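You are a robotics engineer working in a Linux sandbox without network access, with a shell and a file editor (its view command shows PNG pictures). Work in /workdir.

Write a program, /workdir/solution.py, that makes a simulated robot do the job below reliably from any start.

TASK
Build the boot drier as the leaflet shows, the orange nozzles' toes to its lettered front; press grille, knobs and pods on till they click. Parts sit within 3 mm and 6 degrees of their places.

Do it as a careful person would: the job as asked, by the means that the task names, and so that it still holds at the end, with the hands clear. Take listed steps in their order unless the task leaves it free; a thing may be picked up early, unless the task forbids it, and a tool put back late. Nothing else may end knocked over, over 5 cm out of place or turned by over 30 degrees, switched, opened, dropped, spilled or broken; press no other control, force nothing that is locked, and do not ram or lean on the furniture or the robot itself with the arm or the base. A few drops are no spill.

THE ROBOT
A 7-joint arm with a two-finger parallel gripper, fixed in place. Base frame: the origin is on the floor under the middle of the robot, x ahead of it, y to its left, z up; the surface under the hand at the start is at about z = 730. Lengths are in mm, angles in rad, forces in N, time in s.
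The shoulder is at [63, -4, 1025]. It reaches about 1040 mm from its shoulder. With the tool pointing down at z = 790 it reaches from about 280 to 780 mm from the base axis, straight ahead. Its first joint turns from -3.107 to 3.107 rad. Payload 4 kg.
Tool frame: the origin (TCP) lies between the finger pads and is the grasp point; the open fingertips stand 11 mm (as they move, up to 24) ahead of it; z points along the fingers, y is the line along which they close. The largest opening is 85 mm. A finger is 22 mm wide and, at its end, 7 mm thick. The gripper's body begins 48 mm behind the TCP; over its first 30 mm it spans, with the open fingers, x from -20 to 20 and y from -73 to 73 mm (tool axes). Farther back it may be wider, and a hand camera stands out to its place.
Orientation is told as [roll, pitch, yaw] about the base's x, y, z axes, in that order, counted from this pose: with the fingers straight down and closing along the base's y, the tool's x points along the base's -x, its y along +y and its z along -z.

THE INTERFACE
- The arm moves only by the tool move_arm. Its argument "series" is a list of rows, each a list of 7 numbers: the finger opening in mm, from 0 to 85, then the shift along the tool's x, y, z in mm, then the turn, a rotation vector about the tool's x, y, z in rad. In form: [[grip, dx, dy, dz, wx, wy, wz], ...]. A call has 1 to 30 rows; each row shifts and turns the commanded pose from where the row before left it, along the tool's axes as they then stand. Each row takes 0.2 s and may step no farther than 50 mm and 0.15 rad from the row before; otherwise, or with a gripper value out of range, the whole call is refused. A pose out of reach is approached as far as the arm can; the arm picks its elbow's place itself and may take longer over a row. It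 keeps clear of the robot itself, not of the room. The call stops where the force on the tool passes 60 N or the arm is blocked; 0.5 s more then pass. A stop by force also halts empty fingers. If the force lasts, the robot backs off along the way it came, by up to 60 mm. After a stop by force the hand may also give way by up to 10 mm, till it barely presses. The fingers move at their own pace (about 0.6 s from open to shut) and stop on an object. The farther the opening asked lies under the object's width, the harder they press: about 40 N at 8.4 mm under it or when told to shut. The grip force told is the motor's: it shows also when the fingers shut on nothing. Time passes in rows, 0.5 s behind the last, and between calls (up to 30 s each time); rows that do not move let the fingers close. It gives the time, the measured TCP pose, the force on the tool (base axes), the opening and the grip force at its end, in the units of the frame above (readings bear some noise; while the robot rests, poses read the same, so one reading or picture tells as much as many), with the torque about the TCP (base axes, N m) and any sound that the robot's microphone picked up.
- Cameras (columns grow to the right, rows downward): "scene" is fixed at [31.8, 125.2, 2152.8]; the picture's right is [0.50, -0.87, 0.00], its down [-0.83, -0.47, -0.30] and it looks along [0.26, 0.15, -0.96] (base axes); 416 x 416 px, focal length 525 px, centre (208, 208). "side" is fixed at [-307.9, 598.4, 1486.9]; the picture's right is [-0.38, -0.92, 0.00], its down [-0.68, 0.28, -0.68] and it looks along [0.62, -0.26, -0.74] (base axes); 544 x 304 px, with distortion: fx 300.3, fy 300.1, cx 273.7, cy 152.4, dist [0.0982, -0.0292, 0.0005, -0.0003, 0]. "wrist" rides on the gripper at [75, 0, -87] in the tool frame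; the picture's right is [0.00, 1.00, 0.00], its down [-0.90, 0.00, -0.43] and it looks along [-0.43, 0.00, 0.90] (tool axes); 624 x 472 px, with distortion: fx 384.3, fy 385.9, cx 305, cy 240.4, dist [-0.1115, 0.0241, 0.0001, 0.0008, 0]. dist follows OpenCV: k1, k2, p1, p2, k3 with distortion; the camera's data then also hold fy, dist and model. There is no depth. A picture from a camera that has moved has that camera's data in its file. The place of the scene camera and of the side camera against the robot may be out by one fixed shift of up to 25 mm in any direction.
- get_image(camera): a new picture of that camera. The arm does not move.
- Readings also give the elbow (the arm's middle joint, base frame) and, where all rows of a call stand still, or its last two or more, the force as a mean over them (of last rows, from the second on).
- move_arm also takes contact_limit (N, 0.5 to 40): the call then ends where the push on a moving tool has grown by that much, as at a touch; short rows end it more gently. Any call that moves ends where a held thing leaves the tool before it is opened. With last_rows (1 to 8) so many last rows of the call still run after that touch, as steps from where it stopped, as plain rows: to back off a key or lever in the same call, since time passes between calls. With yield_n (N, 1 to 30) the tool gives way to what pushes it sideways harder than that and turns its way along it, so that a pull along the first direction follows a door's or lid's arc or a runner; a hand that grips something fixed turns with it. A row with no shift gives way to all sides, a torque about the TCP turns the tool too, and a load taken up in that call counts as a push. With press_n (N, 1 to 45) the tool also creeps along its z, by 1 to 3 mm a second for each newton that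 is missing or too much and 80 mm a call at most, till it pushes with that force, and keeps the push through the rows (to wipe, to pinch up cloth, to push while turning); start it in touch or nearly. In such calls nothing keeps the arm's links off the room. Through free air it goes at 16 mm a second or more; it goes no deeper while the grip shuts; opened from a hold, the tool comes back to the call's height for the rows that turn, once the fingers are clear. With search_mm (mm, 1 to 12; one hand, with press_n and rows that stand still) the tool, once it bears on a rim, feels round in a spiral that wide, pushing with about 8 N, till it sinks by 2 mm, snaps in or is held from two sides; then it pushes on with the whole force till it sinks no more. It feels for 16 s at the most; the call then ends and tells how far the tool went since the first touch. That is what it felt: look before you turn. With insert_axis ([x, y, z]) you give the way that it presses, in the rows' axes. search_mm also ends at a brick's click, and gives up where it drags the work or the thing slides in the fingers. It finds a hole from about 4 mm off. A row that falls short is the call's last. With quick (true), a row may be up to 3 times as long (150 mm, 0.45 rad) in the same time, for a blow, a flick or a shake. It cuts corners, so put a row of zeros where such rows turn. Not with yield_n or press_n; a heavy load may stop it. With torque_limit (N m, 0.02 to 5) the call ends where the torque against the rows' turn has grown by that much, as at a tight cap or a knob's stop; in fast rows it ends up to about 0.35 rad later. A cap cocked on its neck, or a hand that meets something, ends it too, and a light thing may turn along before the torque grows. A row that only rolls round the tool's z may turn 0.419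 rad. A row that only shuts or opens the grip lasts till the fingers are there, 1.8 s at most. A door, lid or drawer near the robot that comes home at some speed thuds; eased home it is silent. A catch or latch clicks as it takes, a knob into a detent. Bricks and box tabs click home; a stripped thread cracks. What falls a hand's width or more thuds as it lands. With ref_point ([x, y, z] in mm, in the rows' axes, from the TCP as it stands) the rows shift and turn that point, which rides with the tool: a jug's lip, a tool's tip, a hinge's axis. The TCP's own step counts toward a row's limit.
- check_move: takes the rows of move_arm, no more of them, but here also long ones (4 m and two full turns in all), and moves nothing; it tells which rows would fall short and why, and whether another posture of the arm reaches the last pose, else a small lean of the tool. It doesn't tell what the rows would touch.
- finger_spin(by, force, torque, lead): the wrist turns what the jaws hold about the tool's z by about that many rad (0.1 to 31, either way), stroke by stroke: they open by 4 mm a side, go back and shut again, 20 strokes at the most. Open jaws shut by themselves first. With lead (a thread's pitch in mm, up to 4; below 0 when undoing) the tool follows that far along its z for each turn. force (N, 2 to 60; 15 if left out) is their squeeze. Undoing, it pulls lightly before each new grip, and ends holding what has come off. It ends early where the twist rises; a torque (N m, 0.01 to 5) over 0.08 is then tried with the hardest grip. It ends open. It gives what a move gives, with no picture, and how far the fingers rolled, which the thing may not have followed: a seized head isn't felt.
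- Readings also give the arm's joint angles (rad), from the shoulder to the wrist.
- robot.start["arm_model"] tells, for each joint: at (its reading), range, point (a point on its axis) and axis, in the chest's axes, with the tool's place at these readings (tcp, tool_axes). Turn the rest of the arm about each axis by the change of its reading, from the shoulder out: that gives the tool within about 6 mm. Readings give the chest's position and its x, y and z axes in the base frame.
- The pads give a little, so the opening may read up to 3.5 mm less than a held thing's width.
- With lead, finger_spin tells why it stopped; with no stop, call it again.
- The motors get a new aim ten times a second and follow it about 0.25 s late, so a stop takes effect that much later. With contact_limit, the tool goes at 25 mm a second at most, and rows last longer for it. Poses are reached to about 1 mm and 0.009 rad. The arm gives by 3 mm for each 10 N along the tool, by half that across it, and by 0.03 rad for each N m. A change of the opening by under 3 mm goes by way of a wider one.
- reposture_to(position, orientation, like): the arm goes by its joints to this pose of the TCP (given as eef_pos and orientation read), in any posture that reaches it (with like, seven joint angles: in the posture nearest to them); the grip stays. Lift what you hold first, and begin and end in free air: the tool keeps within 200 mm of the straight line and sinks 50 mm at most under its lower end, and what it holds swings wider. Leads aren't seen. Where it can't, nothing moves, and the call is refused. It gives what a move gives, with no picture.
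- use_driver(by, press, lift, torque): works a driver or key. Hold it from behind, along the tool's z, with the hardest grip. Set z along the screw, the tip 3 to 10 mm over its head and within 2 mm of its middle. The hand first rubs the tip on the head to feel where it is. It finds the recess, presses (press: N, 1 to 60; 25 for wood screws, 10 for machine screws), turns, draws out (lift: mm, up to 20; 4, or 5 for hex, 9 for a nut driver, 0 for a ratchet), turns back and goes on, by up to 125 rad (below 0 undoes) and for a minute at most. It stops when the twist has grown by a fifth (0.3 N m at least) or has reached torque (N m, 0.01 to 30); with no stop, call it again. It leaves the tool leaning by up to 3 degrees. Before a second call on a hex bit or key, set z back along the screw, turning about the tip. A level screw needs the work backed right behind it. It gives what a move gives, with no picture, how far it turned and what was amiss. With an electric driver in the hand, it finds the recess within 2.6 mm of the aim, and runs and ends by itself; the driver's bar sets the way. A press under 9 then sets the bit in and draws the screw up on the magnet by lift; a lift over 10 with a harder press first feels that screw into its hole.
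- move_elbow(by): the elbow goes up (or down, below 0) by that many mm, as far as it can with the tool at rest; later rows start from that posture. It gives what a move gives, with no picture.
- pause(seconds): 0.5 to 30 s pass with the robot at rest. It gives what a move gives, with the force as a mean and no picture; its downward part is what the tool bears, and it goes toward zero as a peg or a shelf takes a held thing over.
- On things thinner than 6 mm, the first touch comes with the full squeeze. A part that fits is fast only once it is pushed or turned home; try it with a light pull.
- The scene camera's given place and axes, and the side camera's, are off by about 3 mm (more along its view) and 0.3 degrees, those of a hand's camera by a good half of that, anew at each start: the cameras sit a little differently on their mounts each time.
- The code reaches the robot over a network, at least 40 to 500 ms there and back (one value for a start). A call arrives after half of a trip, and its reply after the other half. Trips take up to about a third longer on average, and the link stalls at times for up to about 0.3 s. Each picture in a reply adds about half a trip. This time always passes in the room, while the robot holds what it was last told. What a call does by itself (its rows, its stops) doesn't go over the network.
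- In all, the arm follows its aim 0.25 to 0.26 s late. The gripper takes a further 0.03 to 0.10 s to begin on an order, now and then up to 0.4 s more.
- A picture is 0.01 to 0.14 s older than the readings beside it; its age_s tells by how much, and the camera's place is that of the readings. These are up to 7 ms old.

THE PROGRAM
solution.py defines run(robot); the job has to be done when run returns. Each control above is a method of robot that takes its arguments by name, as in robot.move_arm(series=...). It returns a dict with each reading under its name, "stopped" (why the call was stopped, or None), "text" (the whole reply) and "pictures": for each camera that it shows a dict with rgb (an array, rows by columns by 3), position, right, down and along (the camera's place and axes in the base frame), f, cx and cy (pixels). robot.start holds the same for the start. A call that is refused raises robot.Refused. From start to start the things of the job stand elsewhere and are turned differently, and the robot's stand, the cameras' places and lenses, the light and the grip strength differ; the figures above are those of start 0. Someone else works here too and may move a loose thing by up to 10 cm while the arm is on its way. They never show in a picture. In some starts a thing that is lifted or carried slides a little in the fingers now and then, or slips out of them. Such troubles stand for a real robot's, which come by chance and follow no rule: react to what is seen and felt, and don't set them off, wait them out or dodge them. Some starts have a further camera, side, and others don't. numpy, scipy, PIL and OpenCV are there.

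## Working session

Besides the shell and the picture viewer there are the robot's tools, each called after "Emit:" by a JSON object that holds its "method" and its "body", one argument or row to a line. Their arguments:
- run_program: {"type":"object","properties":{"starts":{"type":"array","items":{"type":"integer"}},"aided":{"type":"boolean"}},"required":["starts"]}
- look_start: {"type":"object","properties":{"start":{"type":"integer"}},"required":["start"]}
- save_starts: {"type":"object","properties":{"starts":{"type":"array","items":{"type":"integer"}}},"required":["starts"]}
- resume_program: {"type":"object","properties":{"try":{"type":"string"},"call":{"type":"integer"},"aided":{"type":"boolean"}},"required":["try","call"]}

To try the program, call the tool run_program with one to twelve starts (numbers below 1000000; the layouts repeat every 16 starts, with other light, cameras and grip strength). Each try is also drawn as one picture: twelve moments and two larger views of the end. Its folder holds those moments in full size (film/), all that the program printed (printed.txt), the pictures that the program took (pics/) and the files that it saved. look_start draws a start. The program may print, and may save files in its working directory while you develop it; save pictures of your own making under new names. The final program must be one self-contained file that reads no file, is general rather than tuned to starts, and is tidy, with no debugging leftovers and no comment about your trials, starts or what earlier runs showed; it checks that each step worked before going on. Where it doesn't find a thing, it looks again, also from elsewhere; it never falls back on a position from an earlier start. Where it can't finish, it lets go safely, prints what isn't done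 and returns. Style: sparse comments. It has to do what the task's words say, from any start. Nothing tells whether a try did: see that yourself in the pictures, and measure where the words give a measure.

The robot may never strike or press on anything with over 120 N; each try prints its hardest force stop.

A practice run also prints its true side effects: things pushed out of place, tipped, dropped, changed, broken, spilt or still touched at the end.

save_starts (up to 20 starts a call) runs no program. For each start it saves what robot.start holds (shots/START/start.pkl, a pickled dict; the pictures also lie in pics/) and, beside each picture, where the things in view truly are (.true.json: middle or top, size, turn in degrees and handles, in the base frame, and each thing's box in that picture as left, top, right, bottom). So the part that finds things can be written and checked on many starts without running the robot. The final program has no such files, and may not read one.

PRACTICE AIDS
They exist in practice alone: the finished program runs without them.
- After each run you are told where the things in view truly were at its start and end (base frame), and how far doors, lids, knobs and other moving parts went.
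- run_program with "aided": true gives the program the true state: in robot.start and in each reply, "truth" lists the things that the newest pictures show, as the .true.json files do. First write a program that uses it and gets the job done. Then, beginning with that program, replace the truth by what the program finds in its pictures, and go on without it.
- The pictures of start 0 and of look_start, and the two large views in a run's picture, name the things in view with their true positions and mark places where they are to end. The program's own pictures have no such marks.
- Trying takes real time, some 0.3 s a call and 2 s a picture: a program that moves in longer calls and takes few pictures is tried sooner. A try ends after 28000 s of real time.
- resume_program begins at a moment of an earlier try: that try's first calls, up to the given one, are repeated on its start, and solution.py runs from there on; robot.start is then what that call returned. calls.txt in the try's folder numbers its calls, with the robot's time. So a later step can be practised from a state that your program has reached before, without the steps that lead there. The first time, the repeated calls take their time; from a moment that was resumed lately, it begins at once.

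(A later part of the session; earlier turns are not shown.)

```bash
cd /workdir; cat src/p1_shapes.py; cat src/p2_vision.py
```

```text
"""Builds the boot drier: surveys the table with the wrist camera, then picks, fits and checks each part."""
import collections
import copy
import functools
import itertools

import cv2
import numpy as np
from scipy import ndimage
from scipy.spatial.transform import Rotation

X, Y, Z = np.eye(3)
TAU = 2 * np.pi


def turn(vector):
    return Rotation.from_rotvec(vector).as_matrix()


def rotvec(R):
    return Rotation.from_matrix(R).as_rotvec()


def norm(v):
    return np.linalg.norm(v, axis=-1)


def angle(a, b):
    return np.arctan2(norm(np.cross(a, b)), (a * b).sum(-1))


def wrap(a):
    return (a + np.pi) % TAU - np.pi


def joined(records):
    return [np.concatenate(column) for column in zip(*records)]


def grid(*axes):
    return np.stack(np.meshgrid(*axes, indexing='ij'), -1).reshape(-1, len(axes)).astype(float)


# ---------------------------------------------------------------- shapes

CIRCLE = np.array([[np.cos(a), np.sin(a), 0] for a in np.arange(48) * TAU / 48])


def ring(r, z, at=(0, 0)):
    return CIRCLE * r + [at[0], at[1], z]


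def lathe(*profile, at=(0, 0)):
    return np.vstack([ring(r, z, at) for r, z in profile])


def cylinder(r, z0, z1, at=(0, 0)):
    """A solid is (middle, half sizes, radius): a box whose upright edges are rounded."""
    return np.array([at[0], at[1], (z0 + z1) / 2]), np.array([0, 0, (z1 - z0) / 2]), r


def box(x0, x1, y0, y1, z0, z1, r=0.0):
    low, high = np.array([x0, y0, z0], float), np.array([x1, y1, z1], float)
    return (low + high) / 2, (high - low) / 2 - [r, r, 0], r


class Shape:
    """Convex pieces give the silhouette, marks are (curve, side it shows to[, rim it shows through])."""

    def __init__(self, pieces, solids, marks=(), colour='stud'):
        self.pieces, self.solids, self.marks, self.colour = pieces, solids, list(marks), colour
        self.imprint = None


class Kind(Shape):
    """A part with its foot at the origin.

    grips: (height on the axis, width, reach of the fingertips past that point).
    rings: (height, dark radii, light radii) of the pattern that tells one end from the other.
    """

    def __init__(self, name, colour, pieces, solids, marks, grips, clicks=False, round_=True, rings=None):
        super().__init__(pieces, solids, marks, colour)
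        self.name, self.grips, self.clicks, self.round, self.rings = name, grips, clicks, round_, rings
        self.height = max(p[:, 2].max() for p in pieces)
        self.radius, self.corners = solids[0][2], np.vstack(pieces)[::4]


def pipe(name, colour, height, grip):
    neck = height - 20
    return Kind(name, colour,
                [lathe((19.5, 0), (19.5, 25)), lathe((17.3, 25), (17.3, neck)),
                 lathe((15.4, neck), (15.4, height - 1.5), (14, height))],
                [cylinder(19.5, 0, 25), cylinder(17.3, 25, neck), cylinder(15.4, neck, height)],
                [(ring(12, height), 1), (ring(16, 0), -1)], [(grip, 34.6, 12)])


def knob(name, colour):
    return Kind(name, colour, [lathe((13.8, 0), (13.8, 17), (12.8, 18))], [cylinder(14, 0, 18)],
                [(ring(13, 18), 1), (ring(14, 0), -1)], [(12, 28, 7)], clicks=True,
                rings=(0, [0.5, 1.5], [5.5, 7]))


def boot_head():
    sections = zip([-35.4, -33.1, -26.5, -15, 2.3, 21.5, 39, 50.3, 56.9, 59.4],
                   [6.5, 11.9, 16, 19, 20.3, 19.9, 18, 14.8, 10.9, 7],
                   [4.5, 10.3, 13.6, 14.6, 13.8, 12.3, 9.6, 7.1, 5, 3.3])
    return np.vstack([np.c_[np.full(48, x), CIRCLE[:, 0] * w, 51.9 + 0.1 * x + CIRCLE[:, 1] * h]
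                      for x, w, h in sections])


BLUE_KNOB, RED_KNOB = knob('blue knob', 'blue'), knob('red knob', 'red')
FILTER = Kind('filter', 'yellow', [lathe((17.4, 0), (18.2, 1), (18.2, 17), (17.4, 18))], [cylinder(18.2, 0, 18)],
              [(ring(17.7, 17.7), 1), (ring(17.7, 0.3), -1)], [(15, 36, 4)])
POD = Kind('pod', 'purple', [lathe((10, 0), (11, 1), (11, 31), (10, 32))], [cylinder(11, 0, 32)],
           [(ring(10.4, 31.3), 1), (ring(10.4, 0.7), -1)], [(22, 22, 5)], clicks=True,
           rings=(32, [2.4, 5.9], [4.2, 8.2]))
GRILLE = Kind('grille', 'pale', [lathe((26, 0), (26, 21), (25, 22))], [cylinder(26, 0, 22)],
              [(ring(25.8, 21), 1), (ring(26, 0), -1)], [(13, 52, 7)], clicks=True,
              rings=(22, [5, 10, 15, 20], [7.5, 12.5, 17.5, 22.5]))
RISER = pipe('riser', 'black', 95, 60)
EXTENSION = pipe('extension', 'grey', 75, 42)
CUP = Kind('cup', 'sky', [lathe((29, 0), (29, 16))], [cylinder(29, 0, 16)],
           [(ring(29, 16), 1), (ring(26.1, 16), 1), (ring(18, 3), 1, ring(26.1, 16)), (ring(29, 0), -1),
            (ring(18, 0), -1)], [(12, 58, 6)])
CONE = Kind('cone', 'pale', [lathe((19.5, 0), (19.5, 25)), lathe((18.4, 25), (10, 76), (7.3, 79), (3, 82))],
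            [cylinder(19.5, 0, 25), cylinder(18.4, 25, 45), cylinder(15, 45, 65), cylinder(12, 65, 82)],
            [], [(20, 39, 6)])
BOOT = Kind('boot', 'orange', [lathe((19.5, 0), (19.5, 25)), lathe((17.1, 25), (17.1, 48)), boot_head()],
            [cylinder(19.5, 0, 25), cylinder(17.1, 25, 45), box(-35, 30, -20, 20, 39, 66, 17),
             box(10, 60, -18, 18, 47, 66, 15)],
            [], [(52, 40, 12), (14, 39, 8)], round_=False)

# The base's frame: origin on its top in the middle of the filter ring, the lettered front toward -y.
FRONT, REAR = [(-135, -45), (135, -45)], [(-70, 48), (70, 48)]
SOCKETS, HEAT, TIME = [(-145, 55), (145, 55)], (-48, -58), (48, -58)
BASE_HEIGHT, TRAY_HEIGHT, TABLE_Z = 55, 12, 730
# Studs as (radius, height, radius of the top, bore, place).
STUDS = ([(15.2, 19, 13.3, 12, at) for at in FRONT + REAR] + [(15.6, 10.8, 14.4, 11.3, at) for at in SOCKETS]
         + [(22, 8.4, 21, 19, (0, 0))])
BASE = Shape([lathe((r, -0.6), (r, h + 1.5 * (top - r)), (top, h), at=at) for r, h, top, _, at in STUDS],
             [box(-175, 175, -85, 85, -BASE_HEIGHT, 0), cylinder(3, 0, 12, HEAT), cylinder(3, 0, 12, TIME)]
             + [cylinder(r, 0, h + 0.8, at) for r, h, _, _, at in STUDS],
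             [(ring(bore, h, at), 1) for _, h, _, bore, at in STUDS])


class Body:
    """A shape at a pose."""

    def __init__(self, shape, p, R=np.eye(3)):
        self.shape, self.p, self.R = shape, np.array(p, float), np.array(R, float)
        self.score, self.examined = 0.0, False

    def world(self, points):
        return np.asarray(points) @ self.R.T + self.p

    def local(self, points):
        return (points - self.p) @ self.R

    def carried(self, p, R):
        """This body, given in a frame, with that frame at a pose."""
        return Body(self.shape, p + R @ self.p, R @ self.R)

    def seen_from(self, p, R):
        return Body(self.shape, (self.p - p) @ R, R.T @ self.R)

    def holder(self, hold):
        """The pose of the frame in which this body has the pose of hold."""
        R = self.R @ hold.R.T
        return self.p - R @ hold.p, R

    @property
    def middle(self):
        return self.world(Z * self.shape.height / 2)

    @property
    def lean(self):
        return angle(self.R[:, 2], Z)

    def distance(self, points):
        q, best = self.local(points), np.inf
        for middle, half, r in self.shape.solids:
            d = np.abs(q - middle) - half
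            side = np.hypot(np.maximum(d[..., 0], 0), np.maximum(d[..., 1], 0)) - r
            side = side + np.minimum(np.maximum(d[..., 0], d[..., 1]), 0)
            outside = np.hypot(np.maximum(side, 0), np.maximum(d[..., 2], 0))
            best = np.minimum(best, outside + np.minimum(np.maximum(side, d[..., 2]), 0))
        return best


def distance(bodies, points):
    best = np.full(points.shape[:-1], 1e3)
    for body in bodies:
        best = np.minimum(best, body.distance(points))
    return best


# ---------------------------------------------------------------- the hand

DOWN = np.diag([-1.0, 1.0, -1.0])
CAMERA, SIGHT = np.array([75, 0, -86.6]), turn(Y * -0.4455) @ Z
CAMERA_AXES = np.array([Y, np.cross(SIGHT, Y), SIGHT])
# The light strips on the sides of the fully open fingers.
STRIPS = Shape([grid([11], [side * 44, side * 49], [-26.7, 6.9]) for side in (-1, 1)], [], colour='steel')


def tip_ahead(opening):
    return 24.6 - 57.15 + np.sqrt(57.15 ** 2 - (opening / 2 - 5) ** 2)


def finger_sections(opening):
    """The convex pieces of one finger as (half width along x, outline in the tool's y and z)."""
    y, z = opening / 2, tip_ahead(opening)
    return [(11, np.array([(y, z), (y + 7, z), (y + 13, z - 18), (y + 15, z - 38), (y, z - 38)])),
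            (14, np.array([(y + 4, z - 34), (y + 16, z - 34), (y + 31, z - 48), (y + 31, z - 58), (y + 4, z - 50)])),
            (20, np.array([(y + 31, z - 46), (y + 19, z - 46), (8, -72), (8, -90), (66, -90)]))]


def finger_pieces(opening):
    return [np.array([(sx * half, sy * y, z) for y, z in section for sx in (-1, 1)])
            for half, section in finger_sections(opening) for sy in (-1, 1)]


@functools.lru_cache(maxsize=None)
def hand_points(opening, width):
    """Points on the hand and wrist at an opening; the tips stand as far ahead as they will on that width."""
    points = [grid(np.linspace(-20, 20, 5), np.linspace(-20, 20, 5), [-48]),
              grid([52, 76, 100], np.linspace(-44, 44, 5), [-76, -122])]
    points += [ring(r, z)[::4] for r, z in [(38, -75), (38, -110)] + [(48, z) for z in range(-150, -380, -45)]]
    for (half, section), step in zip(finger_sections(opening), (7, 12, 18)):
        rim = np.vstack([np.linspace(a, b, int(norm(b - a) / step) + 1, endpoint=False)
                         for a, b in zip(section, np.roll(section, -1, 0))])
        rim[:, 1] += tip_ahead(width) - tip_ahead(opening)
        for x, side in grid(np.linspace(-half, half, 5 if step == 7 else 3), [-1, 1]):
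            points.append(np.c_[np.full(len(rim), x), rim * [side, 1]])
    return np.vstack(points)


# ---------------------------------------------------------------- pictures

# Hues as (log R/G, log B/G) against the tray's felt; neutral things differ by their log brightness against it.
HUES = dict(felt=[(0, 0)], neutral=[(0.21, 0.12)], wood=[(0.42, -0.19), (0.32, -0.08), (0.47, -0.28)],
            purple=[(0.41, 0.45)], yellow=[(0.3, -0.62), (0.26, -0.42)], orange=[(0.66, -0.3), (0.9, -0.5)],
            sky=[(-0.08, 0.3), (-0.25, 0.36)], red=[(0.8, 0.05), (1.2, 0.05)], blue=[(-0.25, 0.62), (-0.5, 0.75)])
SHADES = dict(stud=(-9, -0.62), black=(-9, -0.4), grey=(-0.85, 0.55), pale=(-0.5, 9), white=(-0.1, 9),
              steel=(-0.5, 9))


def hue_lead(name):
    """A table over all hues of how much nearer each lies to this hue than to any other."""
    hues = grid(np.arange(200), np.arange(200)).reshape(200, 200, 1, 2) / 50 - 2
    gaps = {key: norm(hues - HUES[key]).min(2) for key in HUES}
    own = gaps.pop(name)
    return (np.min(list(gaps.values()), 0) - own).astype(np.float32)


LEADS = {name: hue_lead(name) for name in HUES}


def felt_mask(rgb):
    log = np.log(cv2.GaussianBlur(np.asarray(rgb, np.float32), (0, 0), 1) + 8)
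    green = log[..., 1] - log[..., 0]
    return (green > 0.12) & (green < 0.45) & (log[..., 1] - log[..., 2] > 0.04) & (log[..., 1] > 3.75)


class Eye:
    """What is learned about a camera: its mounting error (mm, mrad) and how the felt looks to it."""

    def __init__(self):
        self.error, self.felt = np.zeros(6), None


class View:
    def __init__(self, picture, eye, opening=None):
        self.rgb = np.asarray(picture['rgb'], np.uint8)
        self.given = np.array(picture['position'], float)
        u, _, vt = np.linalg.svd(np.array([picture['right'], picture['down'], picture['along']], float))
        self.given_axes = u @ vt
        self.focal = np.array([picture['f'], picture.get('fy', picture['f'])], float)
        self.centre = np.array([picture['cx'], picture['cy']], float)
        self.lens = np.array(picture.get('dist', np.zeros(5)), float)
        self.smooth = cv2.GaussianBlur(self.rgb.astype(np.float32), (0, 0), 0.7)
        self.eye, self.cache, self.used = eye, {}, None
        self.open = np.zeros(self.rgb.shape[:2], np.uint8)
        self.open[4:-4, 4:-4] = 1
        if opening is not None:
            R = self.given_axes.T @ CAMERA_AXES
            p = self.given - R @ CAMERA
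            self.hand = p, R
            for piece in finger_pieces(opening):
                corners = np.clip(self.project(piece @ R.T + p), -3000, 3000).astype(np.int32)
                cv2.fillConvexPoly(self.open, cv2.convexHull(corners), 0)
            self.open = cv2.erode(self.open, np.ones((7, 7), np.uint8))

    def pose(self):
        error = self.eye.error
        if self.used is not error:
            self.used = error
            self.posed = self.given + error[:3] @ self.given_axes, turn(-error[3:] / 1000) @ self.given_axes
        return self.posed

    def project(self, points):
        position, axes = self.pose()
        q = (points - position) @ axes.T
        depth = np.maximum(q[..., 2], 5)
        x, y = q[..., 0] / depth, q[..., 1] / depth
        r2 = np.minimum(x * x + y * y, 2)
        k1, k2, p1, p2, k3 = self.lens
        gain = 1 + r2 * (k1 + r2 * (k2 + r2 * k3)) + 2 * p1 * y + 2 * p2 * x
        return np.stack([x * gain + p2 * r2, y * gain + p1 * r2], -1) * self.focal + self.centre

    def rays(self, uv):
        K = np.array([[self.focal[0], 0, self.centre[0]], [0, self.focal[1], self.centre[1]], [0, 0, 1]])
        xy = cv2.undistortPoints(np.array(uv, float).reshape(-1, 1, 2), K, self.lens).reshape(-1, 2)
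        return np.c_[xy, np.ones(len(xy))] @ self.pose()[1]

    def on_plane(self, uv, z):
        position, rays = self.pose()[0], self.rays(uv)
        return position + rays * ((z - position[2]) / np.minimum(rays[:, 2], -1e-3))[:, None]

    @staticmethod
    def sample(image, uv):
        flat = np.asarray(uv, np.float32).reshape(-1, 2)
        rows = np.resize(flat, (len(flat) // 512 + 1, 512, 2))
        values = cv2.remap(image, rows, None, cv2.INTER_LINEAR)
        return values.reshape(-1, *image.shape[2:])[:len(flat)].reshape(uv.shape[:-1] + image.shape[2:])

    def shows(self, uv):
        return self.sample(self.open, uv) > 0

    def tones(self):
        if 'tones' not in self.cache:
            log = np.log(self.smooth + 8) - self.eye.felt.astype(np.float32)
            self.cache['tones'] = np.dstack([log[..., 0] - log[..., 1], log[..., 2] - log[..., 1], log.mean(2)])
        return self.cache['tones']

    def colour(self, name):
        """How well each pixel fits a named colour, from 0 to 1."""
        if name not in self.cache:
            a, b, light = cv2.split(self.tones())
            lead = cv2.remap(LEADS['neutral' if name in SHADES else name], (b + 2) * 50, (a + 2) * 50,
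                             cv2.INTER_LINEAR, borderMode=cv2.BORDER_REPLICATE)
            if name in SHADES:
                low, high = SHADES[name]
                lead = np.minimum(lead + np.clip(-0.3 * light - 0.1, 0, 0.15),
                                  0.4 * np.minimum(light - low, high - light))
            self.cache[name] = np.clip(lead / 0.12 + 0.5, 0, 1)
        return self.cache[name]

    def edges(self, uv, normals, reach, colour, bounds):
        """Offset along each normal to the likeliest edge, and its strength; bounds have the colour inside."""
        steps = np.arange(-reach - 2, reach + 2.01, 0.25)
        lines = uv[:, None] + steps[:, None] * normals[:, None]
        across = normals[:, None, ::-1] * [1, -1]
        profile = sum(self.sample(self.smooth, lines + k * across) for k in (-1, 0, 1)) / 3
        slope, steps = norm(profile[:, 12:-4] - profile[:, 4:-12]), steps[8:-8]
        own = self.sample(self.colour(colour), lines)
        bounding = np.where(bounds[:, None], 0.25 + np.maximum(own[:, :-16] - own[:, 16:], 0), 1)
        peaks = slope >= ndimage.maximum_filter1d(slope, 5, axis=1)
        level = profile[:, 8:-8].mean(2) + 30
        best = (peaks * bounding * slope / (0.6 * level + slope) * np.exp(-0.6 * (steps / reach) ** 2)).argmax(1)
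        each = np.arange(len(best))
        weight = np.maximum(slope - 0.7 * slope[each, best, None], 0) * (np.abs(steps - steps[best, None]) < 1.1)
        return (weight * steps).sum(1) / (weight.sum(1) + 1e-9), slope[each, best] / level[each, best]


def trace(points, uv, step):
    """Evenly spaced samples on a closed convex curve in the picture: places in space, pixels, outward normals."""
    edge = np.roll(uv, -1, 0) - uv
    length = norm(edge) + 1e-9
    run = np.r_[0, np.cumsum(length)]
    at = np.linspace(0, run[-1], int(np.clip(run[-1] / step, 12, 400)), endpoint=False)
    i = np.searchsorted(run, at, 'right') - 1
    t = ((at - run[i]) / length[i])[:, None]
    normals = edge[i, ::-1] * [1, -1] / length[i, None]
    pixels = uv[i] + edge[i] * t
    normals *= np.sign(((pixels - uv.mean(0)) * normals).sum())
    return points[i] * (1 - t) + points[(i + 1) % len(uv)] * t, pixels, normals


def outline(view, body, hiding=(), step=3.0, marks=True):
    """Visible edge points of a body, their normals in the picture, which bound it, and the share that shows."""
    camera, hulls, found = view.pose()[0], [], []
    for piece in body.shape.pieces:
        points = body.world(piece)
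        uv = view.project(points)
        order = cv2.convexHull(uv.astype(np.float32), returnPoints=False)[:, 0]
        hulls.append(trace(points[order], uv[order], step))

    def outside(uv, hull):
        return (uv @ hull[2].T - (hull[1] * hull[2]).sum(1)).max(1)

    for hull in hulls:
        points, uv, normals = hull
        keep = np.all([outside(uv, other) > 0.3 for other in hulls if other is not hull] + [uv[:, 0] < np.inf], 0)
        found.append((points[keep], normals[keep], keep[keep]))
    for curve, side, *window in body.shape.marks if marks else ():
        points = body.world(curve)
        if angle(camera - body.world(curve.mean(0)), side * body.R[:, 2]) < 1.25:
            points, uv, normals = trace(points, view.project(points), step)
            keep = np.min([outside(uv, hull) for hull in hulls], 0) < -1.5
            for rim in map(body.world, window):
                keep &= outside(uv, trace(rim, view.project(rim), step)) < -2
            found.append((points[keep], normals[keep], ~keep[keep]))
    points, normals, bounds = joined(found)
    keep = view.shows(view.project(points))
    if len(hiding) and keep.any():
        rays = camera - points
        sight = points[:, None] + rays[:, None] / norm(rays)[:, None, None] * np.geomspace(3, 170, 22)[:, None]
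        keep &= distance(hiding, sight).min(1) > -0.5
    return points[keep], normals[keep], bounds[keep], keep.mean()


def edge_terms(view, body, hiding, reach):
    """Edge points, their offsets in pixels from the edges seen, the offsets' gradients in space, and weights."""
    if body.shape.imprint:
        points, normals, bounds = body.shape.imprint
        points = body.world(points)
    else:
        points, normals, bounds, _ = outline(view, body, hiding)
    if len(points) == 0:
        return points, np.zeros(0), points, np.zeros(0)
    uv = view.project(points)
    offset, strength = view.edges(uv, normals, reach, body.shape.colour, bounds)
    slope = np.stack([((view.project(points + 0.01 * e) - uv) * normals).sum(1) / 0.01 for e in (X, Y, Z)], 1)
    return points, offset, slope, np.clip(strength / 0.15, 0, 1) ** 2


def imprinted(body, view):
    """The body with the edges that a view shows on it in place of those of its model."""
    log, inside = np.log(view.smooth + 20), np.zeros_like(view.open)
    for piece in body.shape.pieces:
        cv2.fillConvexPoly(inside, cv2.convexHull(view.project(body.world(piece)).astype(np.int32)), 1)
    dx, dy = (cv2.Sobel(log, -1, *order) for order in ((1, 0), (0, 1)))
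    found = cv2.Canny((dx * 100).astype(np.int16), (dy * 100).astype(np.int16), 30, 45, L2gradient=True)
    rows, columns = np.nonzero(found & view.open & cv2.dilate(inside, np.ones((7, 7), np.uint8)))
    rows, columns = rows[::len(rows) // 500 + 1], columns[::len(rows) // 500 + 1]
    at = rows, columns, np.hypot(dx, dy)[rows, columns].argmax(1)
    uv, normals = np.c_[columns, rows].astype(float), np.c_[dx[at], dy[at]] / np.hypot(dx[at], dy[at])[:, None]
    bounds = np.zeros(len(uv), bool)
    uv += normals * view.edges(uv, normals, 1, body.shape.colour, bounds)[0][:, None]
    lines = view.pose()[0] + view.rays(uv)[:, None] * np.arange(60, 220, 0.5)[:, None]
    first = np.maximum(body.distance(lines), 0).argmin(1)
    shape = copy.copy(body.shape)
    shape.imprint = body.local(lines[np.arange(len(uv)), first]), normals, bounds
    return Body(shape, body.p, body.R)


def share_met(offset, slope, weight):
    slack = np.maximum(0.9, 0.7 * norm(slope))
    return (np.sqrt(weight) * np.exp(-(offset / slack) ** 2)).sum() / (len(offset) + 3)


def tightness(body, views, hiding=()):
    """The share of a body's edges that lie right on edges in the pictures."""
    return share_met(*joined(edge_terms(view, body, hiding, 3) for view in views)[1:])


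def solve(J, offset, weight, reach, spread, drift):
    """One robust least-squares step under a Gaussian prior, from which the estimate has drifted so far."""
    prior, step = np.diag(1 / np.asarray(spread, float) ** 2), np.zeros(J.shape[1])
    for scale in (0.7, 0.45, 0.3, 0.3):
        w = weight / (1 + ((offset - J @ step) / (scale * reach)) ** 2) ** 2 / 3
        step = np.linalg.solve(J.T @ (J * w[:, None]) + prior, J.T @ (w * offset) - prior @ drift)
    return step


def refine(body, views, spread, hiding=(), reaches=(6, 4, 3, 2, 2), axes=np.eye(3), pivot=None):
    """Fits a body to the pictures' edges; spread is its freedom (mm, rad) along and about the axes."""
    fitted, drift = Body(body.shape, body.p, body.R), np.zeros(6)
    pivot = np.zeros(3) if pivot is None else body.local(pivot)
    for reach in reaches:
        centre = fitted.world(pivot)
        points, offset, slope, weight = joined(edge_terms(view, fitted, hiding, reach) for view in views)
        step = solve(np.c_[slope @ axes, np.cross(points - centre, slope) @ axes], offset, weight, reach, spread, drift)
        drift = drift + step
        fitted.R = turn(axes @ step[3:]) @ fitted.R
        fitted.p = centre + axes @ step[:3] - fitted.R @ pivot
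    return fitted


def calibrate(base, views):
    """Fits the camera's mounting error, and with it the base, to the base's studs and the open fingers."""
    eye, near = views[0].eye, copy.copy(views[0])
    near.smooth, near.cache = np.mean([view.smooth for view in views], 0), {}
    near.open = np.ones_like(near.open)
    for reach in (14, 9, 6, 4, 3, 2, 2, 1.5):
        sightings, rows = [(near, Body(STRIPS, *near.hand))] + [(view, base) for view in views if reach < 9], []
        for view, body in sightings:
            (points, offset, slope, weight), (camera, M) = edge_terms(view, body, (), reach), view.pose()
            J = np.c_[-slope @ M.T, -np.cross(points - camera, slope) @ M.T / 1000,
                      slope * (body is base), np.cross(points - base.p, slope)[:, 2] * (body is base)]
            rows.append((J, offset, weight * (1 if body is base else 8)))
        step = solve(*joined(rows), reach, [2, 2, 4, 3, 3, 3, 9, 9, 9, 0.1], np.r_[eye.error, 0, 0, 0, 0])
        eye.error, base = eye.error + step[:6], Body(BASE, base.p + step[6:9], turn(Z * step[9]) @ base.R)
    return base


def match(body, views, hiding=(), shifts=np.zeros((1, 3)), margin=2.0):
    """For each shift of a body, how well its outline encloses its colour (0 to 1); also how much of it is seen."""
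    total, seen = np.zeros(len(shifts)), 0.0
    for view in views:
        points, normals, _, share = outline(view, body, hiding, 5.0, marks=False)
        if share < 0.3:
            continue
        own = view.colour(body.shape.colour)
        uv = view.project(points + shifts[:, None])
        inner, outer = uv - margin * normals, uv + margin * normals
        contrast = norm((view.sample(view.tones(), inner) - view.sample(view.tones(), outer)) * [1.5, 1.5, 1])
        filled = np.maximum(view.sample(own, inner), view.sample(own, inner - margin * normals))
        total += share * (filled * np.clip(contrast / 0.3, 0, 1) * view.shows(uv)).mean(1)
        seen += share
    return total / max(seen, 1e-6), seen


def plan_view(views, name, cells, z):
    """A colour as the views agree on it at height z over a grid of cells; also how many views show each cell."""
    points = np.dstack([cells, np.broadcast_to(z, cells.shape[:2])])
    total, count = np.zeros(cells.shape[:2], np.float32), np.zeros(cells.shape[:2], np.float32)
    for view in views:
        uv = view.project(points)
        shown = view.shows(uv)
        total += shown * view.sample(view.colour(name), uv)
        count += shown
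    return total / np.maximum(count, 1), count


def cells_about(centre, half, step):
    axis = np.arange(-half, half + 0.01, step)
    return grid(axis, axis).reshape(len(axis), len(axis), 2) + centre[:2]
```

```bash
cd /workdir; cat src/p3_find.py
```

```text
# ---------------------------------------------------------------- finding things

SURE, LIKELY = 0.66, 0.42


def upright(yaw):
    return turn(Z * yaw)


def find_tray(views):
    cells = cells_about(np.array([300.0, 0]), 900, 3)
    felt, count = plan_view(views, 'felt', cells, TABLE_Z + TRAY_HEIGHT)
    mask = ndimage.binary_opening((felt > 0.5) & (count > 1))
    if mask.sum() < 3000:
        return None
    labels = ndimage.label(ndimage.binary_dilation(mask, iterations=8))[0]
    spots = cells[mask & (labels == np.bincount(labels[mask]).argmax())]
    centre, size, degrees = cv2.minAreaRect(spots.astype(np.float32))
    R = upright(np.radians(degrees + 90 * (size[1] > size[0])))
    R = R if R[:2, 1] @ centre > 0 else R @ upright(np.pi)
    a, b = max(size) / 2, min(size) / 2 + 2
    solids = [box(-a, a, -b, b, -30, 0), box(a - 1, a + 15, -b, b, -30, 15), box(-a - 15, -a + 1, -b, b, -30, 15)]
    return Body(Shape([], solids), [*centre, TABLE_Z + TRAY_HEIGHT], R)


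def vote(images, spots, cells, z, shape, yaws):
    """The body whose spots gather most, each from its own plan view, with that mean as its score."""
    best, step = None, cells[1, 0, 0] - cells[0, 0, 0]
    for yaw in yaws:
        offsets = np.round(np.array(spots) @ upright(yaw)[:2, :2].T / step).astype(int)
        votes = sum(np.roll(image, -offset, (0, 1)) for image, offset in zip(images, offsets)) / len(spots)
        if best is None or votes.max() > best.score:
            best = Body(shape, [*cells.reshape(-1, 2)[votes.argmax()], z], upright(yaw))
            best.score = votes.max()
    return best


def spot_base(views, tray, filled=()):
    """Looks for the pattern of the base's black studs and of the parts in the filled slots."""
    cells, top = cells_about(tray.p, 420, 3), tray.p[2] + BASE_HEIGHT
    marks = {at: ('stud', 9) for at in FRONT + REAR + SOCKETS}
    marks.update({slot.at: (slot.kind.colour, slot.seat + slot.kind.height / 2) for slot in filled
                  if slot.kind is not CUP})
    blobs = {}
    for colour, z in set(marks.values()):
        plan = plan_view(views, colour, cells, top + z)[0]
        blobs[colour, z] = np.minimum(cv2.GaussianBlur(plan, (0, 0), 2.7) - cv2.GaussianBlur(plan, (0, 0), 8), 0.25)
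    base = vote([blobs[mark] for mark in marks.values()], list(marks), cells, top, BASE, np.arange(0, TAU, 0.035))
    return base if base.score > 0.1 else None


def find_base(views, tray):
    base = spot_base(views, tray)
    if base is None:
        return None
    shifts, tried = grid(*[np.arange(-6, 6.1, 1.5)] * 2, np.arange(-6, 6.1, 3)), []
    for yaw in (-0.02, 0, 0.02):
        turned = Body(BASE, base.p, upright(yaw) @ base.R)
        score = match(turned, views, (), shifts, 1.5)[0]
        turned.p, turned.score = turned.p + shifts[score.argmax()], score.max()
        tried.append(turned)
    return refine(max(tried, key=lambda body: body.score), views, [5, 5, 5, 1e-5, 1e-5, 0.1], (), (4, 3, 3, 2))


def settle_base(base, views, world, hiding, reaches):
    """Fits the base in the plane by its studs and the parts that it bears, and scores it."""
    riders = [part.seen_from(world.base.p, world.base.R) for part in world.placed.values()]
    base, drift = Body(BASE, base.p, base.R), np.zeros(3)
    for reach in (*reaches, None):
        bodies = [base] + [rider.carried(base.p, base.R) for rider in riders]
        points, offset, slope, weight = joined(
            edge_terms(view, body, [*hiding, *(other for other in bodies if other is not body)], reach or 3)
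            for view in views for body in bodies)
        if reach:
            J = np.c_[slope[:, :2], np.cross(points - base.p, slope)[:, 2]]
            step = solve(J, offset, weight, reach, [4, 4, 0.03], drift)
            base.p, base.R, drift = base.p + [*step[:2], 0], upright(step[2]) @ base.R, drift + step
    base.score = share_met(offset, slope, weight)
    return base


def find_leaflet(views, tray):
    """Looks for the white lower edge of the leaflet, which leans away behind the tray."""
    cells, table = cells_about(tray.world([0, 280, 0]), 330, 3), tray.p[2] - TRAY_HEIGHT
    white = cv2.GaussianBlur(plan_view(views, 'white', cells, table + 2)[0], (0, 0), 0.7)
    along = np.linspace(-203, 203, 12)
    spots = [(x, 4) for x in along] + [(x, -4) for x in along] + [(x, 4) for x in (-222, -215, 215, 222)]
    shape = Shape([], [box(-214, 214, 0, 300, -90, 2)])
    leaflet = vote([white] * 12 + [-white] * 16, spots, cells, table, shape,
                   rotvec(tray.R)[2] + np.arange(-0.6, 0.6, 0.015))
    leaflet.R = leaflet.R @ turn(X * np.radians(61))
    return leaflet if leaflet.score > 0.15 else None


def find_table(views, tray):
    """The table, closed in by a wall wherever its wood ends beside or behind the tray."""
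    steps, (a, b, _) = np.arange(20, 700, 4.0), tray.shape.solids[0][1]

    def end(start, way, across):
        cells = tray.world(np.add(start, np.multiply.outer(steps, way))[:, None] + np.multiply.outer(*across))
        wood, count = plan_view(views, 'wood', cells[..., :2], tray.p[2] - TRAY_HEIGHT)
        ended = ((wood > 0.5) | (count == 0)).mean(1) < 0.15
        return steps[ended.argmax()] if ended.any() else steps[-1]

    left, right = (a + end(side * a * X, side * X, (np.linspace(-b, b, 30), Y)) for side in (-1, 1))
    rear = b + end(b * Y, Y, (np.linspace(-a, a, 60), X))
    solids = [box(-left, right, -b - 60, rear, -90, 0)]
    for gap, low in ((0, -90), (62, 235)):  # higher up, fittings may stand out from a wall
        solids += [box(-left, right, rear - gap, 3000, low, 2000), box(-3000, gap - left, -900, 900, low, 2000),
                   box(right - gap, 3000, -900, 900, low, 2000)]
    return Body(Shape([], solids), tray.p - Z * TRAY_HEIGHT, tray.R)


class World:
    def __init__(self, views, tray, base):
        self.tray, self.base = Body(tray.shape, [*tray.p[:2], base.p[2] - BASE_HEIGHT], tray.R), base
        self.table, self.leaflet = find_table(views, self.tray), find_leaflet(views, self.tray)
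        self.loose, self.placed, self.ghosts = [], {}, []

    def move_base(self, base):
        for slot, part in self.placed.items():
            self.placed[slot] = part.seen_from(self.base.p, self.base.R).carried(base.p, base.R)
        self.base = base

    def furniture(self):
        return [body for body in (self.table, self.tray, self.base, self.leaflet) if body]

    def parts(self):
        return self.loose + list(self.placed.values())

    def bodies(self, without=None):
        return [body for body in self.furniture() + self.parts() if body is not without]

    def screens(self, body):
        """The bodies that may hide this one."""
        near = [b for b in self.parts() if b is not body and norm(b.p - body.p) < 190]
        return near + [b for b in (self.base, self.tray, self.leaflet) if b and b.distance(body.p) < 120]

    def floor(self, xy):
        """Height of the surface that a thing at these places rests on."""
        points = np.concatenate([xy[..., :2], np.zeros(xy.shape[:-1] + (1,))], -1)
        z = np.full(xy.shape[:-1], self.table.p[2])
        for body in (self.tray, self.base):
            points[..., 2] = body.p[2]
            inside = (np.abs(body.local(points)[..., :2]) < body.shape.solids[0][1][:2]).all(-1)
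            z = np.where(inside, body.p[2], z)
        return z

    def on_table(self, xy):
        points = np.concatenate([xy, np.full(xy.shape[:-1] + (1,), self.table.p[2])], -1)
        middle, half, _ = self.table.shape.solids[0]
        inside = (np.abs(self.table.local(points) - middle)[..., :2] < half[:2]).all(-1)
        return inside & (self.leaflet.distance(points + 20 * Z) > 0 if self.leaflet else True)

    def stands(self, part):
        return part.lean < 0.01 and abs(part.p[2] - self.floor(part.p)) < 3

    def doubts(self, part):
        """Whether a part was seen poorly, has fallen, or stands so near an edge that it may lean."""
        around = self.floor(part.world(ring(part.shape.radius + 3, 0)))
        return part.score < SURE or not self.stands(part) or np.ptp(around) > 0


def resting_turns(kind, fallen):
    yaws = [upright(yaw) for yaw in np.arange(20) * TAU / 20]
    if not fallen:
        return [np.eye(3)] if kind.round else yaws
    if not kind.round:
        return [R @ turn(X * side * 1.57) for R in yaws for side in (-1, 1)]
    leaning = [R @ turn(X * 0.5) for R in yaws[::2]] if kind.height < 40 else []
    return leaning + [R @ turn(X * 1.6) for R in yaws] + [turn(X * np.pi)] * (kind.rings is None)


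def flipped(part):
    return Body(part.shape, part.world(Z * part.shape.height), part.R @ turn(X * np.pi))


def ring_evidence(part, views, screens):
    """Above zero where the views show the part's ring pattern at the end that should bear it."""
    z, dark, light = part.shape.rings
    face, total = part.world(Z * z), 0.0
    for view in views:
        ray = view.pose()[0] - face
        facing = ray @ part.R[:, 2] / norm(ray) * (1 if z else -1)
        uv = [view.project(part.world(np.vstack([ring(r, z) for r in radii]))) for radii in (dark, light)]
        free = distance(screens, face + np.outer(np.geomspace(4, 170, 22), ray / norm(ray))).min() > 0
        if facing > 0.45 and norm(ray) < 290 and free and view.shows(uv[1]).all():
            low, high = (view.sample(view.tones(), spots)[:, 2].mean() for spots in uv)
            total += (np.clip((high - low) / 0.08, 0, 1) - 0.5) * facing ** 2 * (200 / norm(ray)) ** 2
    return total


def end_evidence(part, views, screens):
    return ring_evidence(part, views, screens) - ring_evidence(flipped(part), views, screens)


def fit_part(part, views, world, screens):
    """Refines a part's pose, prefers it standing on its floor where that fits as well, and scores it."""
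    views = [view for view in views if outline(view, part, screens)[3] > 0.3]
    if not views:
        return Body(part.shape, part.p, part.R)
    spin = 1e-4 if part.shape.round else 0.2
    best = refine(part, views, [8, 8, 5, 0.15, 0.15, spin], screens, (5, 4, 3, 2, 2), part.R, part.middle)
    if part.shape.rings and end_evidence(best, views, screens) < 0:
        best = flipped(best)
    tight = tightness(best, views, screens)
    if best.lean < 0.5:
        heading = np.arctan2(best.R[1, 0], best.R[0, 0])
        level = Body(part.shape, [*best.middle[:2], world.floor(best.middle)], upright(heading))
        level = refine(level, views, [8, 8, 0.2, 1e-4, 1e-4, spin], screens, (4, 3, 2))
        level_tight = tightness(level, views, screens)
        if level_tight > tight - 0.09 or (best.lean < 0.1 and abs(best.p[2] - level.p[2]) < 2):
            best, tight = level, max(tight, level_tight)
    if best.shape is FILTER and best.lean > np.pi / 2:
        best = flipped(best)
    score, seen = match(best, views, screens)
    sunk = max(0, -distance(world.furniture(), best.world(best.shape.corners)).min() - 5)
    best.score = score[0] * min(1, 0.45 + 0.75 * tight) * min(1, 0.55 + 0.25 * seen) - 0.03 * sunk
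    return best


def try_place(kind, spot, views, world, fallen):
    """The likeliest parts of a kind about a place, standing or fallen."""
    span = min(12 + kind.height / 3 * (fallen or not kind.round), 36)
    offsets = cells_about(np.zeros(2), span, span / 6).reshape(-1, 2)
    shifts = np.c_[offsets, world.floor(spot + offsets)]
    views = [v for v in views if v.shows(v.project(np.r_[spot, world.floor(spot) + 15]))]
    views = sorted(views, key=lambda v: norm(v.given[:2] - spot))[:5]
    tried, screens = [], world.screens(Body(kind, [*spot, world.floor(spot)]))
    for R in resting_turns(kind, fallen):
        corners = kind.corners @ R.T
        middle = (corners.min(0) + corners.max(0)) / 2
        part = Body(kind, [*(spot - middle[:2]), -corners[:, 2].min()], R)
        part.p[2] += np.median(shifts[:, 2])
        lifts = shifts - Z * np.median(shifts[:, 2])
        score = match(part, views, screens, lifts, margin=2.5)[0]
        part.p, part.score = part.p + lifts[score.argmax()], score.max()
        tried.append(part)
    tried = sorted(tried, key=lambda part: -part.score)[:3]
    return [fit_part(part, views, world, screens) for part in tried
            if part.score > max(0.2, 0.75 * tried[0].score)]


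def colour_spots(kind, views, world, centre, half):
    """Places where the views agree on a kind's colour, the best first."""
    cells = cells_about(centre, half, 4)
    floor = world.floor(cells)
    colour, count = plan_view(views, kind.colour, cells, floor + min(kind.height / 2, 18))
    colour = colour * world.on_table(cells) * (count >= min(2, len(views)))
    blob = cv2.GaussianBlur(colour, (0, 0), kind.radius / 6) - cv2.GaussianBlur(colour, (0, 0), kind.radius / 2)
    peaks = (blob == ndimage.maximum_filter(blob, 9)) & (blob > 0.09)
    return cells[peaks][np.argsort(-blob[peaks])]


def overlap(a, b):
    return min(u.distance(v.world([solid[0] for solid in v.shape.solids])).min() for u, v in ((a, b), (b, a))) < 1


def find_parts(wanted, views, world, centre, half, close=False):
    """Adds to the world's loose parts what the views show of the wanted {kind: number}."""
    def belief(part):
        refuted = not close and any(ghost.shape is part.shape and overlap(ghost, part) for ghost in world.ghosts)
        return part.score + (0.02 if close else 0.08) * world.stands(part) - 0.25 * refuted

    spots = {kind: colour_spots(kind, views, world, centre, half) for kind in wanted if wanted[kind] > 0}
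    known, found, tried = world.parts(), [], []
    for fallen in (False, True):
        sure = [part for part in found if belief(part) > SURE + 0.08 and not close]
        for kind in spots:
            if sum(part.shape is kind for part in sure) < wanted[kind]:
                free = [s for s in spots[kind] if distance(known + sure, np.r_[s, world.floor(s) + 10]) > 4]
                for spot in free[:wanted[kind] + (3 if close else 9)]:
                    tried += try_place(kind, spot, views, world, fallen)
        found = []
        for part in sorted(tried, key=belief, reverse=True):
            room = sum(other.shape is part.shape for other in found) < wanted[part.shape]
            if room and belief(part) > LIKELY and not any(overlap(part, other) for other in known + found):
                found.append(part)
    world.loose += found
    return found


def rate(part, views, screens):
    part.score = match(part, views, screens)[0][0] * min(1, 0.45 + 0.75 * tightness(part, views, screens))
    return part


def find_on_post(slot, views, world):
    """The part of a slot, wherever it sits between the mouth and the seat."""
    seat, tried = slot.body(world), []
    screens = [body for body in world.screens(seat) if body is not world.placed.get(slot)]
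    lifts = np.outer(np.arange(0, slot.mouth - slot.seat + 3, 2), Z)
    for yaw in [0] if slot.kind.round else np.arange(-0.6, 0.61, 0.15):
        part = Body(slot.kind, seat.p, upright(yaw) @ seat.R)
        score = match(part, views, screens, lifts)[0]
        part.p, part.score = part.p + lifts[score.argmax()], score.max()
        tried.append(part)
    part = max(tried, key=lambda body: body.score)
    spread = [3, 3, 3, 0.06, 0.06, 1e-4 if slot.kind.round else 0.1]
    return rate(refine(part, views, spread, screens, (5, 4, 3, 2, 2), pivot=part.middle), views, screens)


def misfit(part, seat):
    """How far a part is off its seat, as a share of the 3 mm and 6 degrees allowed."""
    turned = part.lean if part.shape.round else norm(rotvec(part.R @ seat.R.T))
    return max(norm(part.middle - seat.middle) / 3, turned / np.radians(6))


def sight_part(part, view, screens):
    """Corrects a resting part's place from one close view."""
    shifts = grid(*[np.arange(-9, 9.1, 1.5)] * 2, [0])
    score = match(part, [view], screens, shifts)[0] - 0.004 * norm(shifts)
    seen = Body(part.shape, part.p + shifts[score.argmax()], part.R)
    spin = 1e-4 if part.shape.round and part.lean < 0.1 else 0.1
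    seen = refine(seen, [view], [3, 3, 0.02, 1e-4, 1e-4, spin], screens, (4, 3, 2, 2), pivot=seen.middle)
    return rate(seen, [view], screens)


def sight_placed(part, seat, view, screens):
    """Measures a part that was left on its seat."""
    seen = Body(part.shape, [*part.p[:2], seat.p[2]], upright(rotvec(part.R)[2]))
    seen = refine(seen, [view], [1, 1, 0.02, 1e-4, 1e-4, 1e-4 if part.shape.round else 0.1], screens, (5, 3, 2, 2))
    seen.score = tightness(seen, [view], screens)
    return seen


def measure_hold(grasp, view, world):
    """The pose in the tool's frame of a resting part on which the fingers have just closed."""
    p, R = view.hand
    hold = grasp.part.seen_from(p, R)
    hold.p[1] = grasp.hold.p[1]
    level = np.cross(R[:, 1], Z) / norm(np.cross(R[:, 1], Z))
    axes = np.array([level, R[:, 1], np.cross(level, R[:, 1])]).T
    spin = 1e-4 if hold.shape.round else 0.03
    spread = [2, 0.5, 0.03, 1e-4, 1e-4, spin] if world.stands(grasp.part) else [2, 0.5, 0.3, 0.003, 0.02, 0.01]
    part = refine(hold.carried(p, R), [view], spread, (), (6, 4, 3, 2), axes, p)
    hold = part.seen_from(p, R)
    hold.score = tightness(part, [view])
    return hold


def track_hold(hold, before, view):
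    """Follows a gripped part from one picture to the next; it can only have slid or swung between the pads."""
    (p, R), start = view.hand, hold.carried(*before.hand)
    marked = imprinted(start, before).seen_from(*before.hand).carried(p, R)
    points, normals, _ = marked.shape.imprint
    pivot, slides = p + R[:, 2] * 12, grid(np.arange(-6, 6.1, 0.5), [0], np.arange(-8, 10.1, 2))
    tried = []
    for swing in np.arange(-0.24, 0.25, 0.03):
        swung = marked.seen_from(pivot, R).carried(pivot, R @ turn(Y * swing))
        uv = view.project(swung.world(points) + (slides @ R.T)[:, None])
        step = norm(view.sample(view.smooth, uv + normals) - view.sample(view.smooth, uv - normals))
        score = (step / (step + 15)).mean(1) - 0.002 * norm(slides) - 0.1 * abs(swing)
        swung.p, swung.score = swung.p + R @ slides[score.argmax()], score.max()
        tried.append(swung)
    roll = 0.006 if hold.shape.round else 0.06
    fits = [marked] + [refine(body, [view], [3, 0.3, 3, roll, 0.05, roll], (), (3, 2, 1.5, 1.5), R, pivot)
                       for body in [marked] + sorted(tried, key=lambda body: -body.score)[:3]]
    scores = [tightness(body, [view]) for body in fits]
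    best = np.argmax(np.add(scores, [0.07, 0.02, 0, 0, 0]))
    moved = Body(hold.shape, fits[best].p, fits[best].R).seen_from(p, R)
    moved.score = scores[best]
    return moved
```

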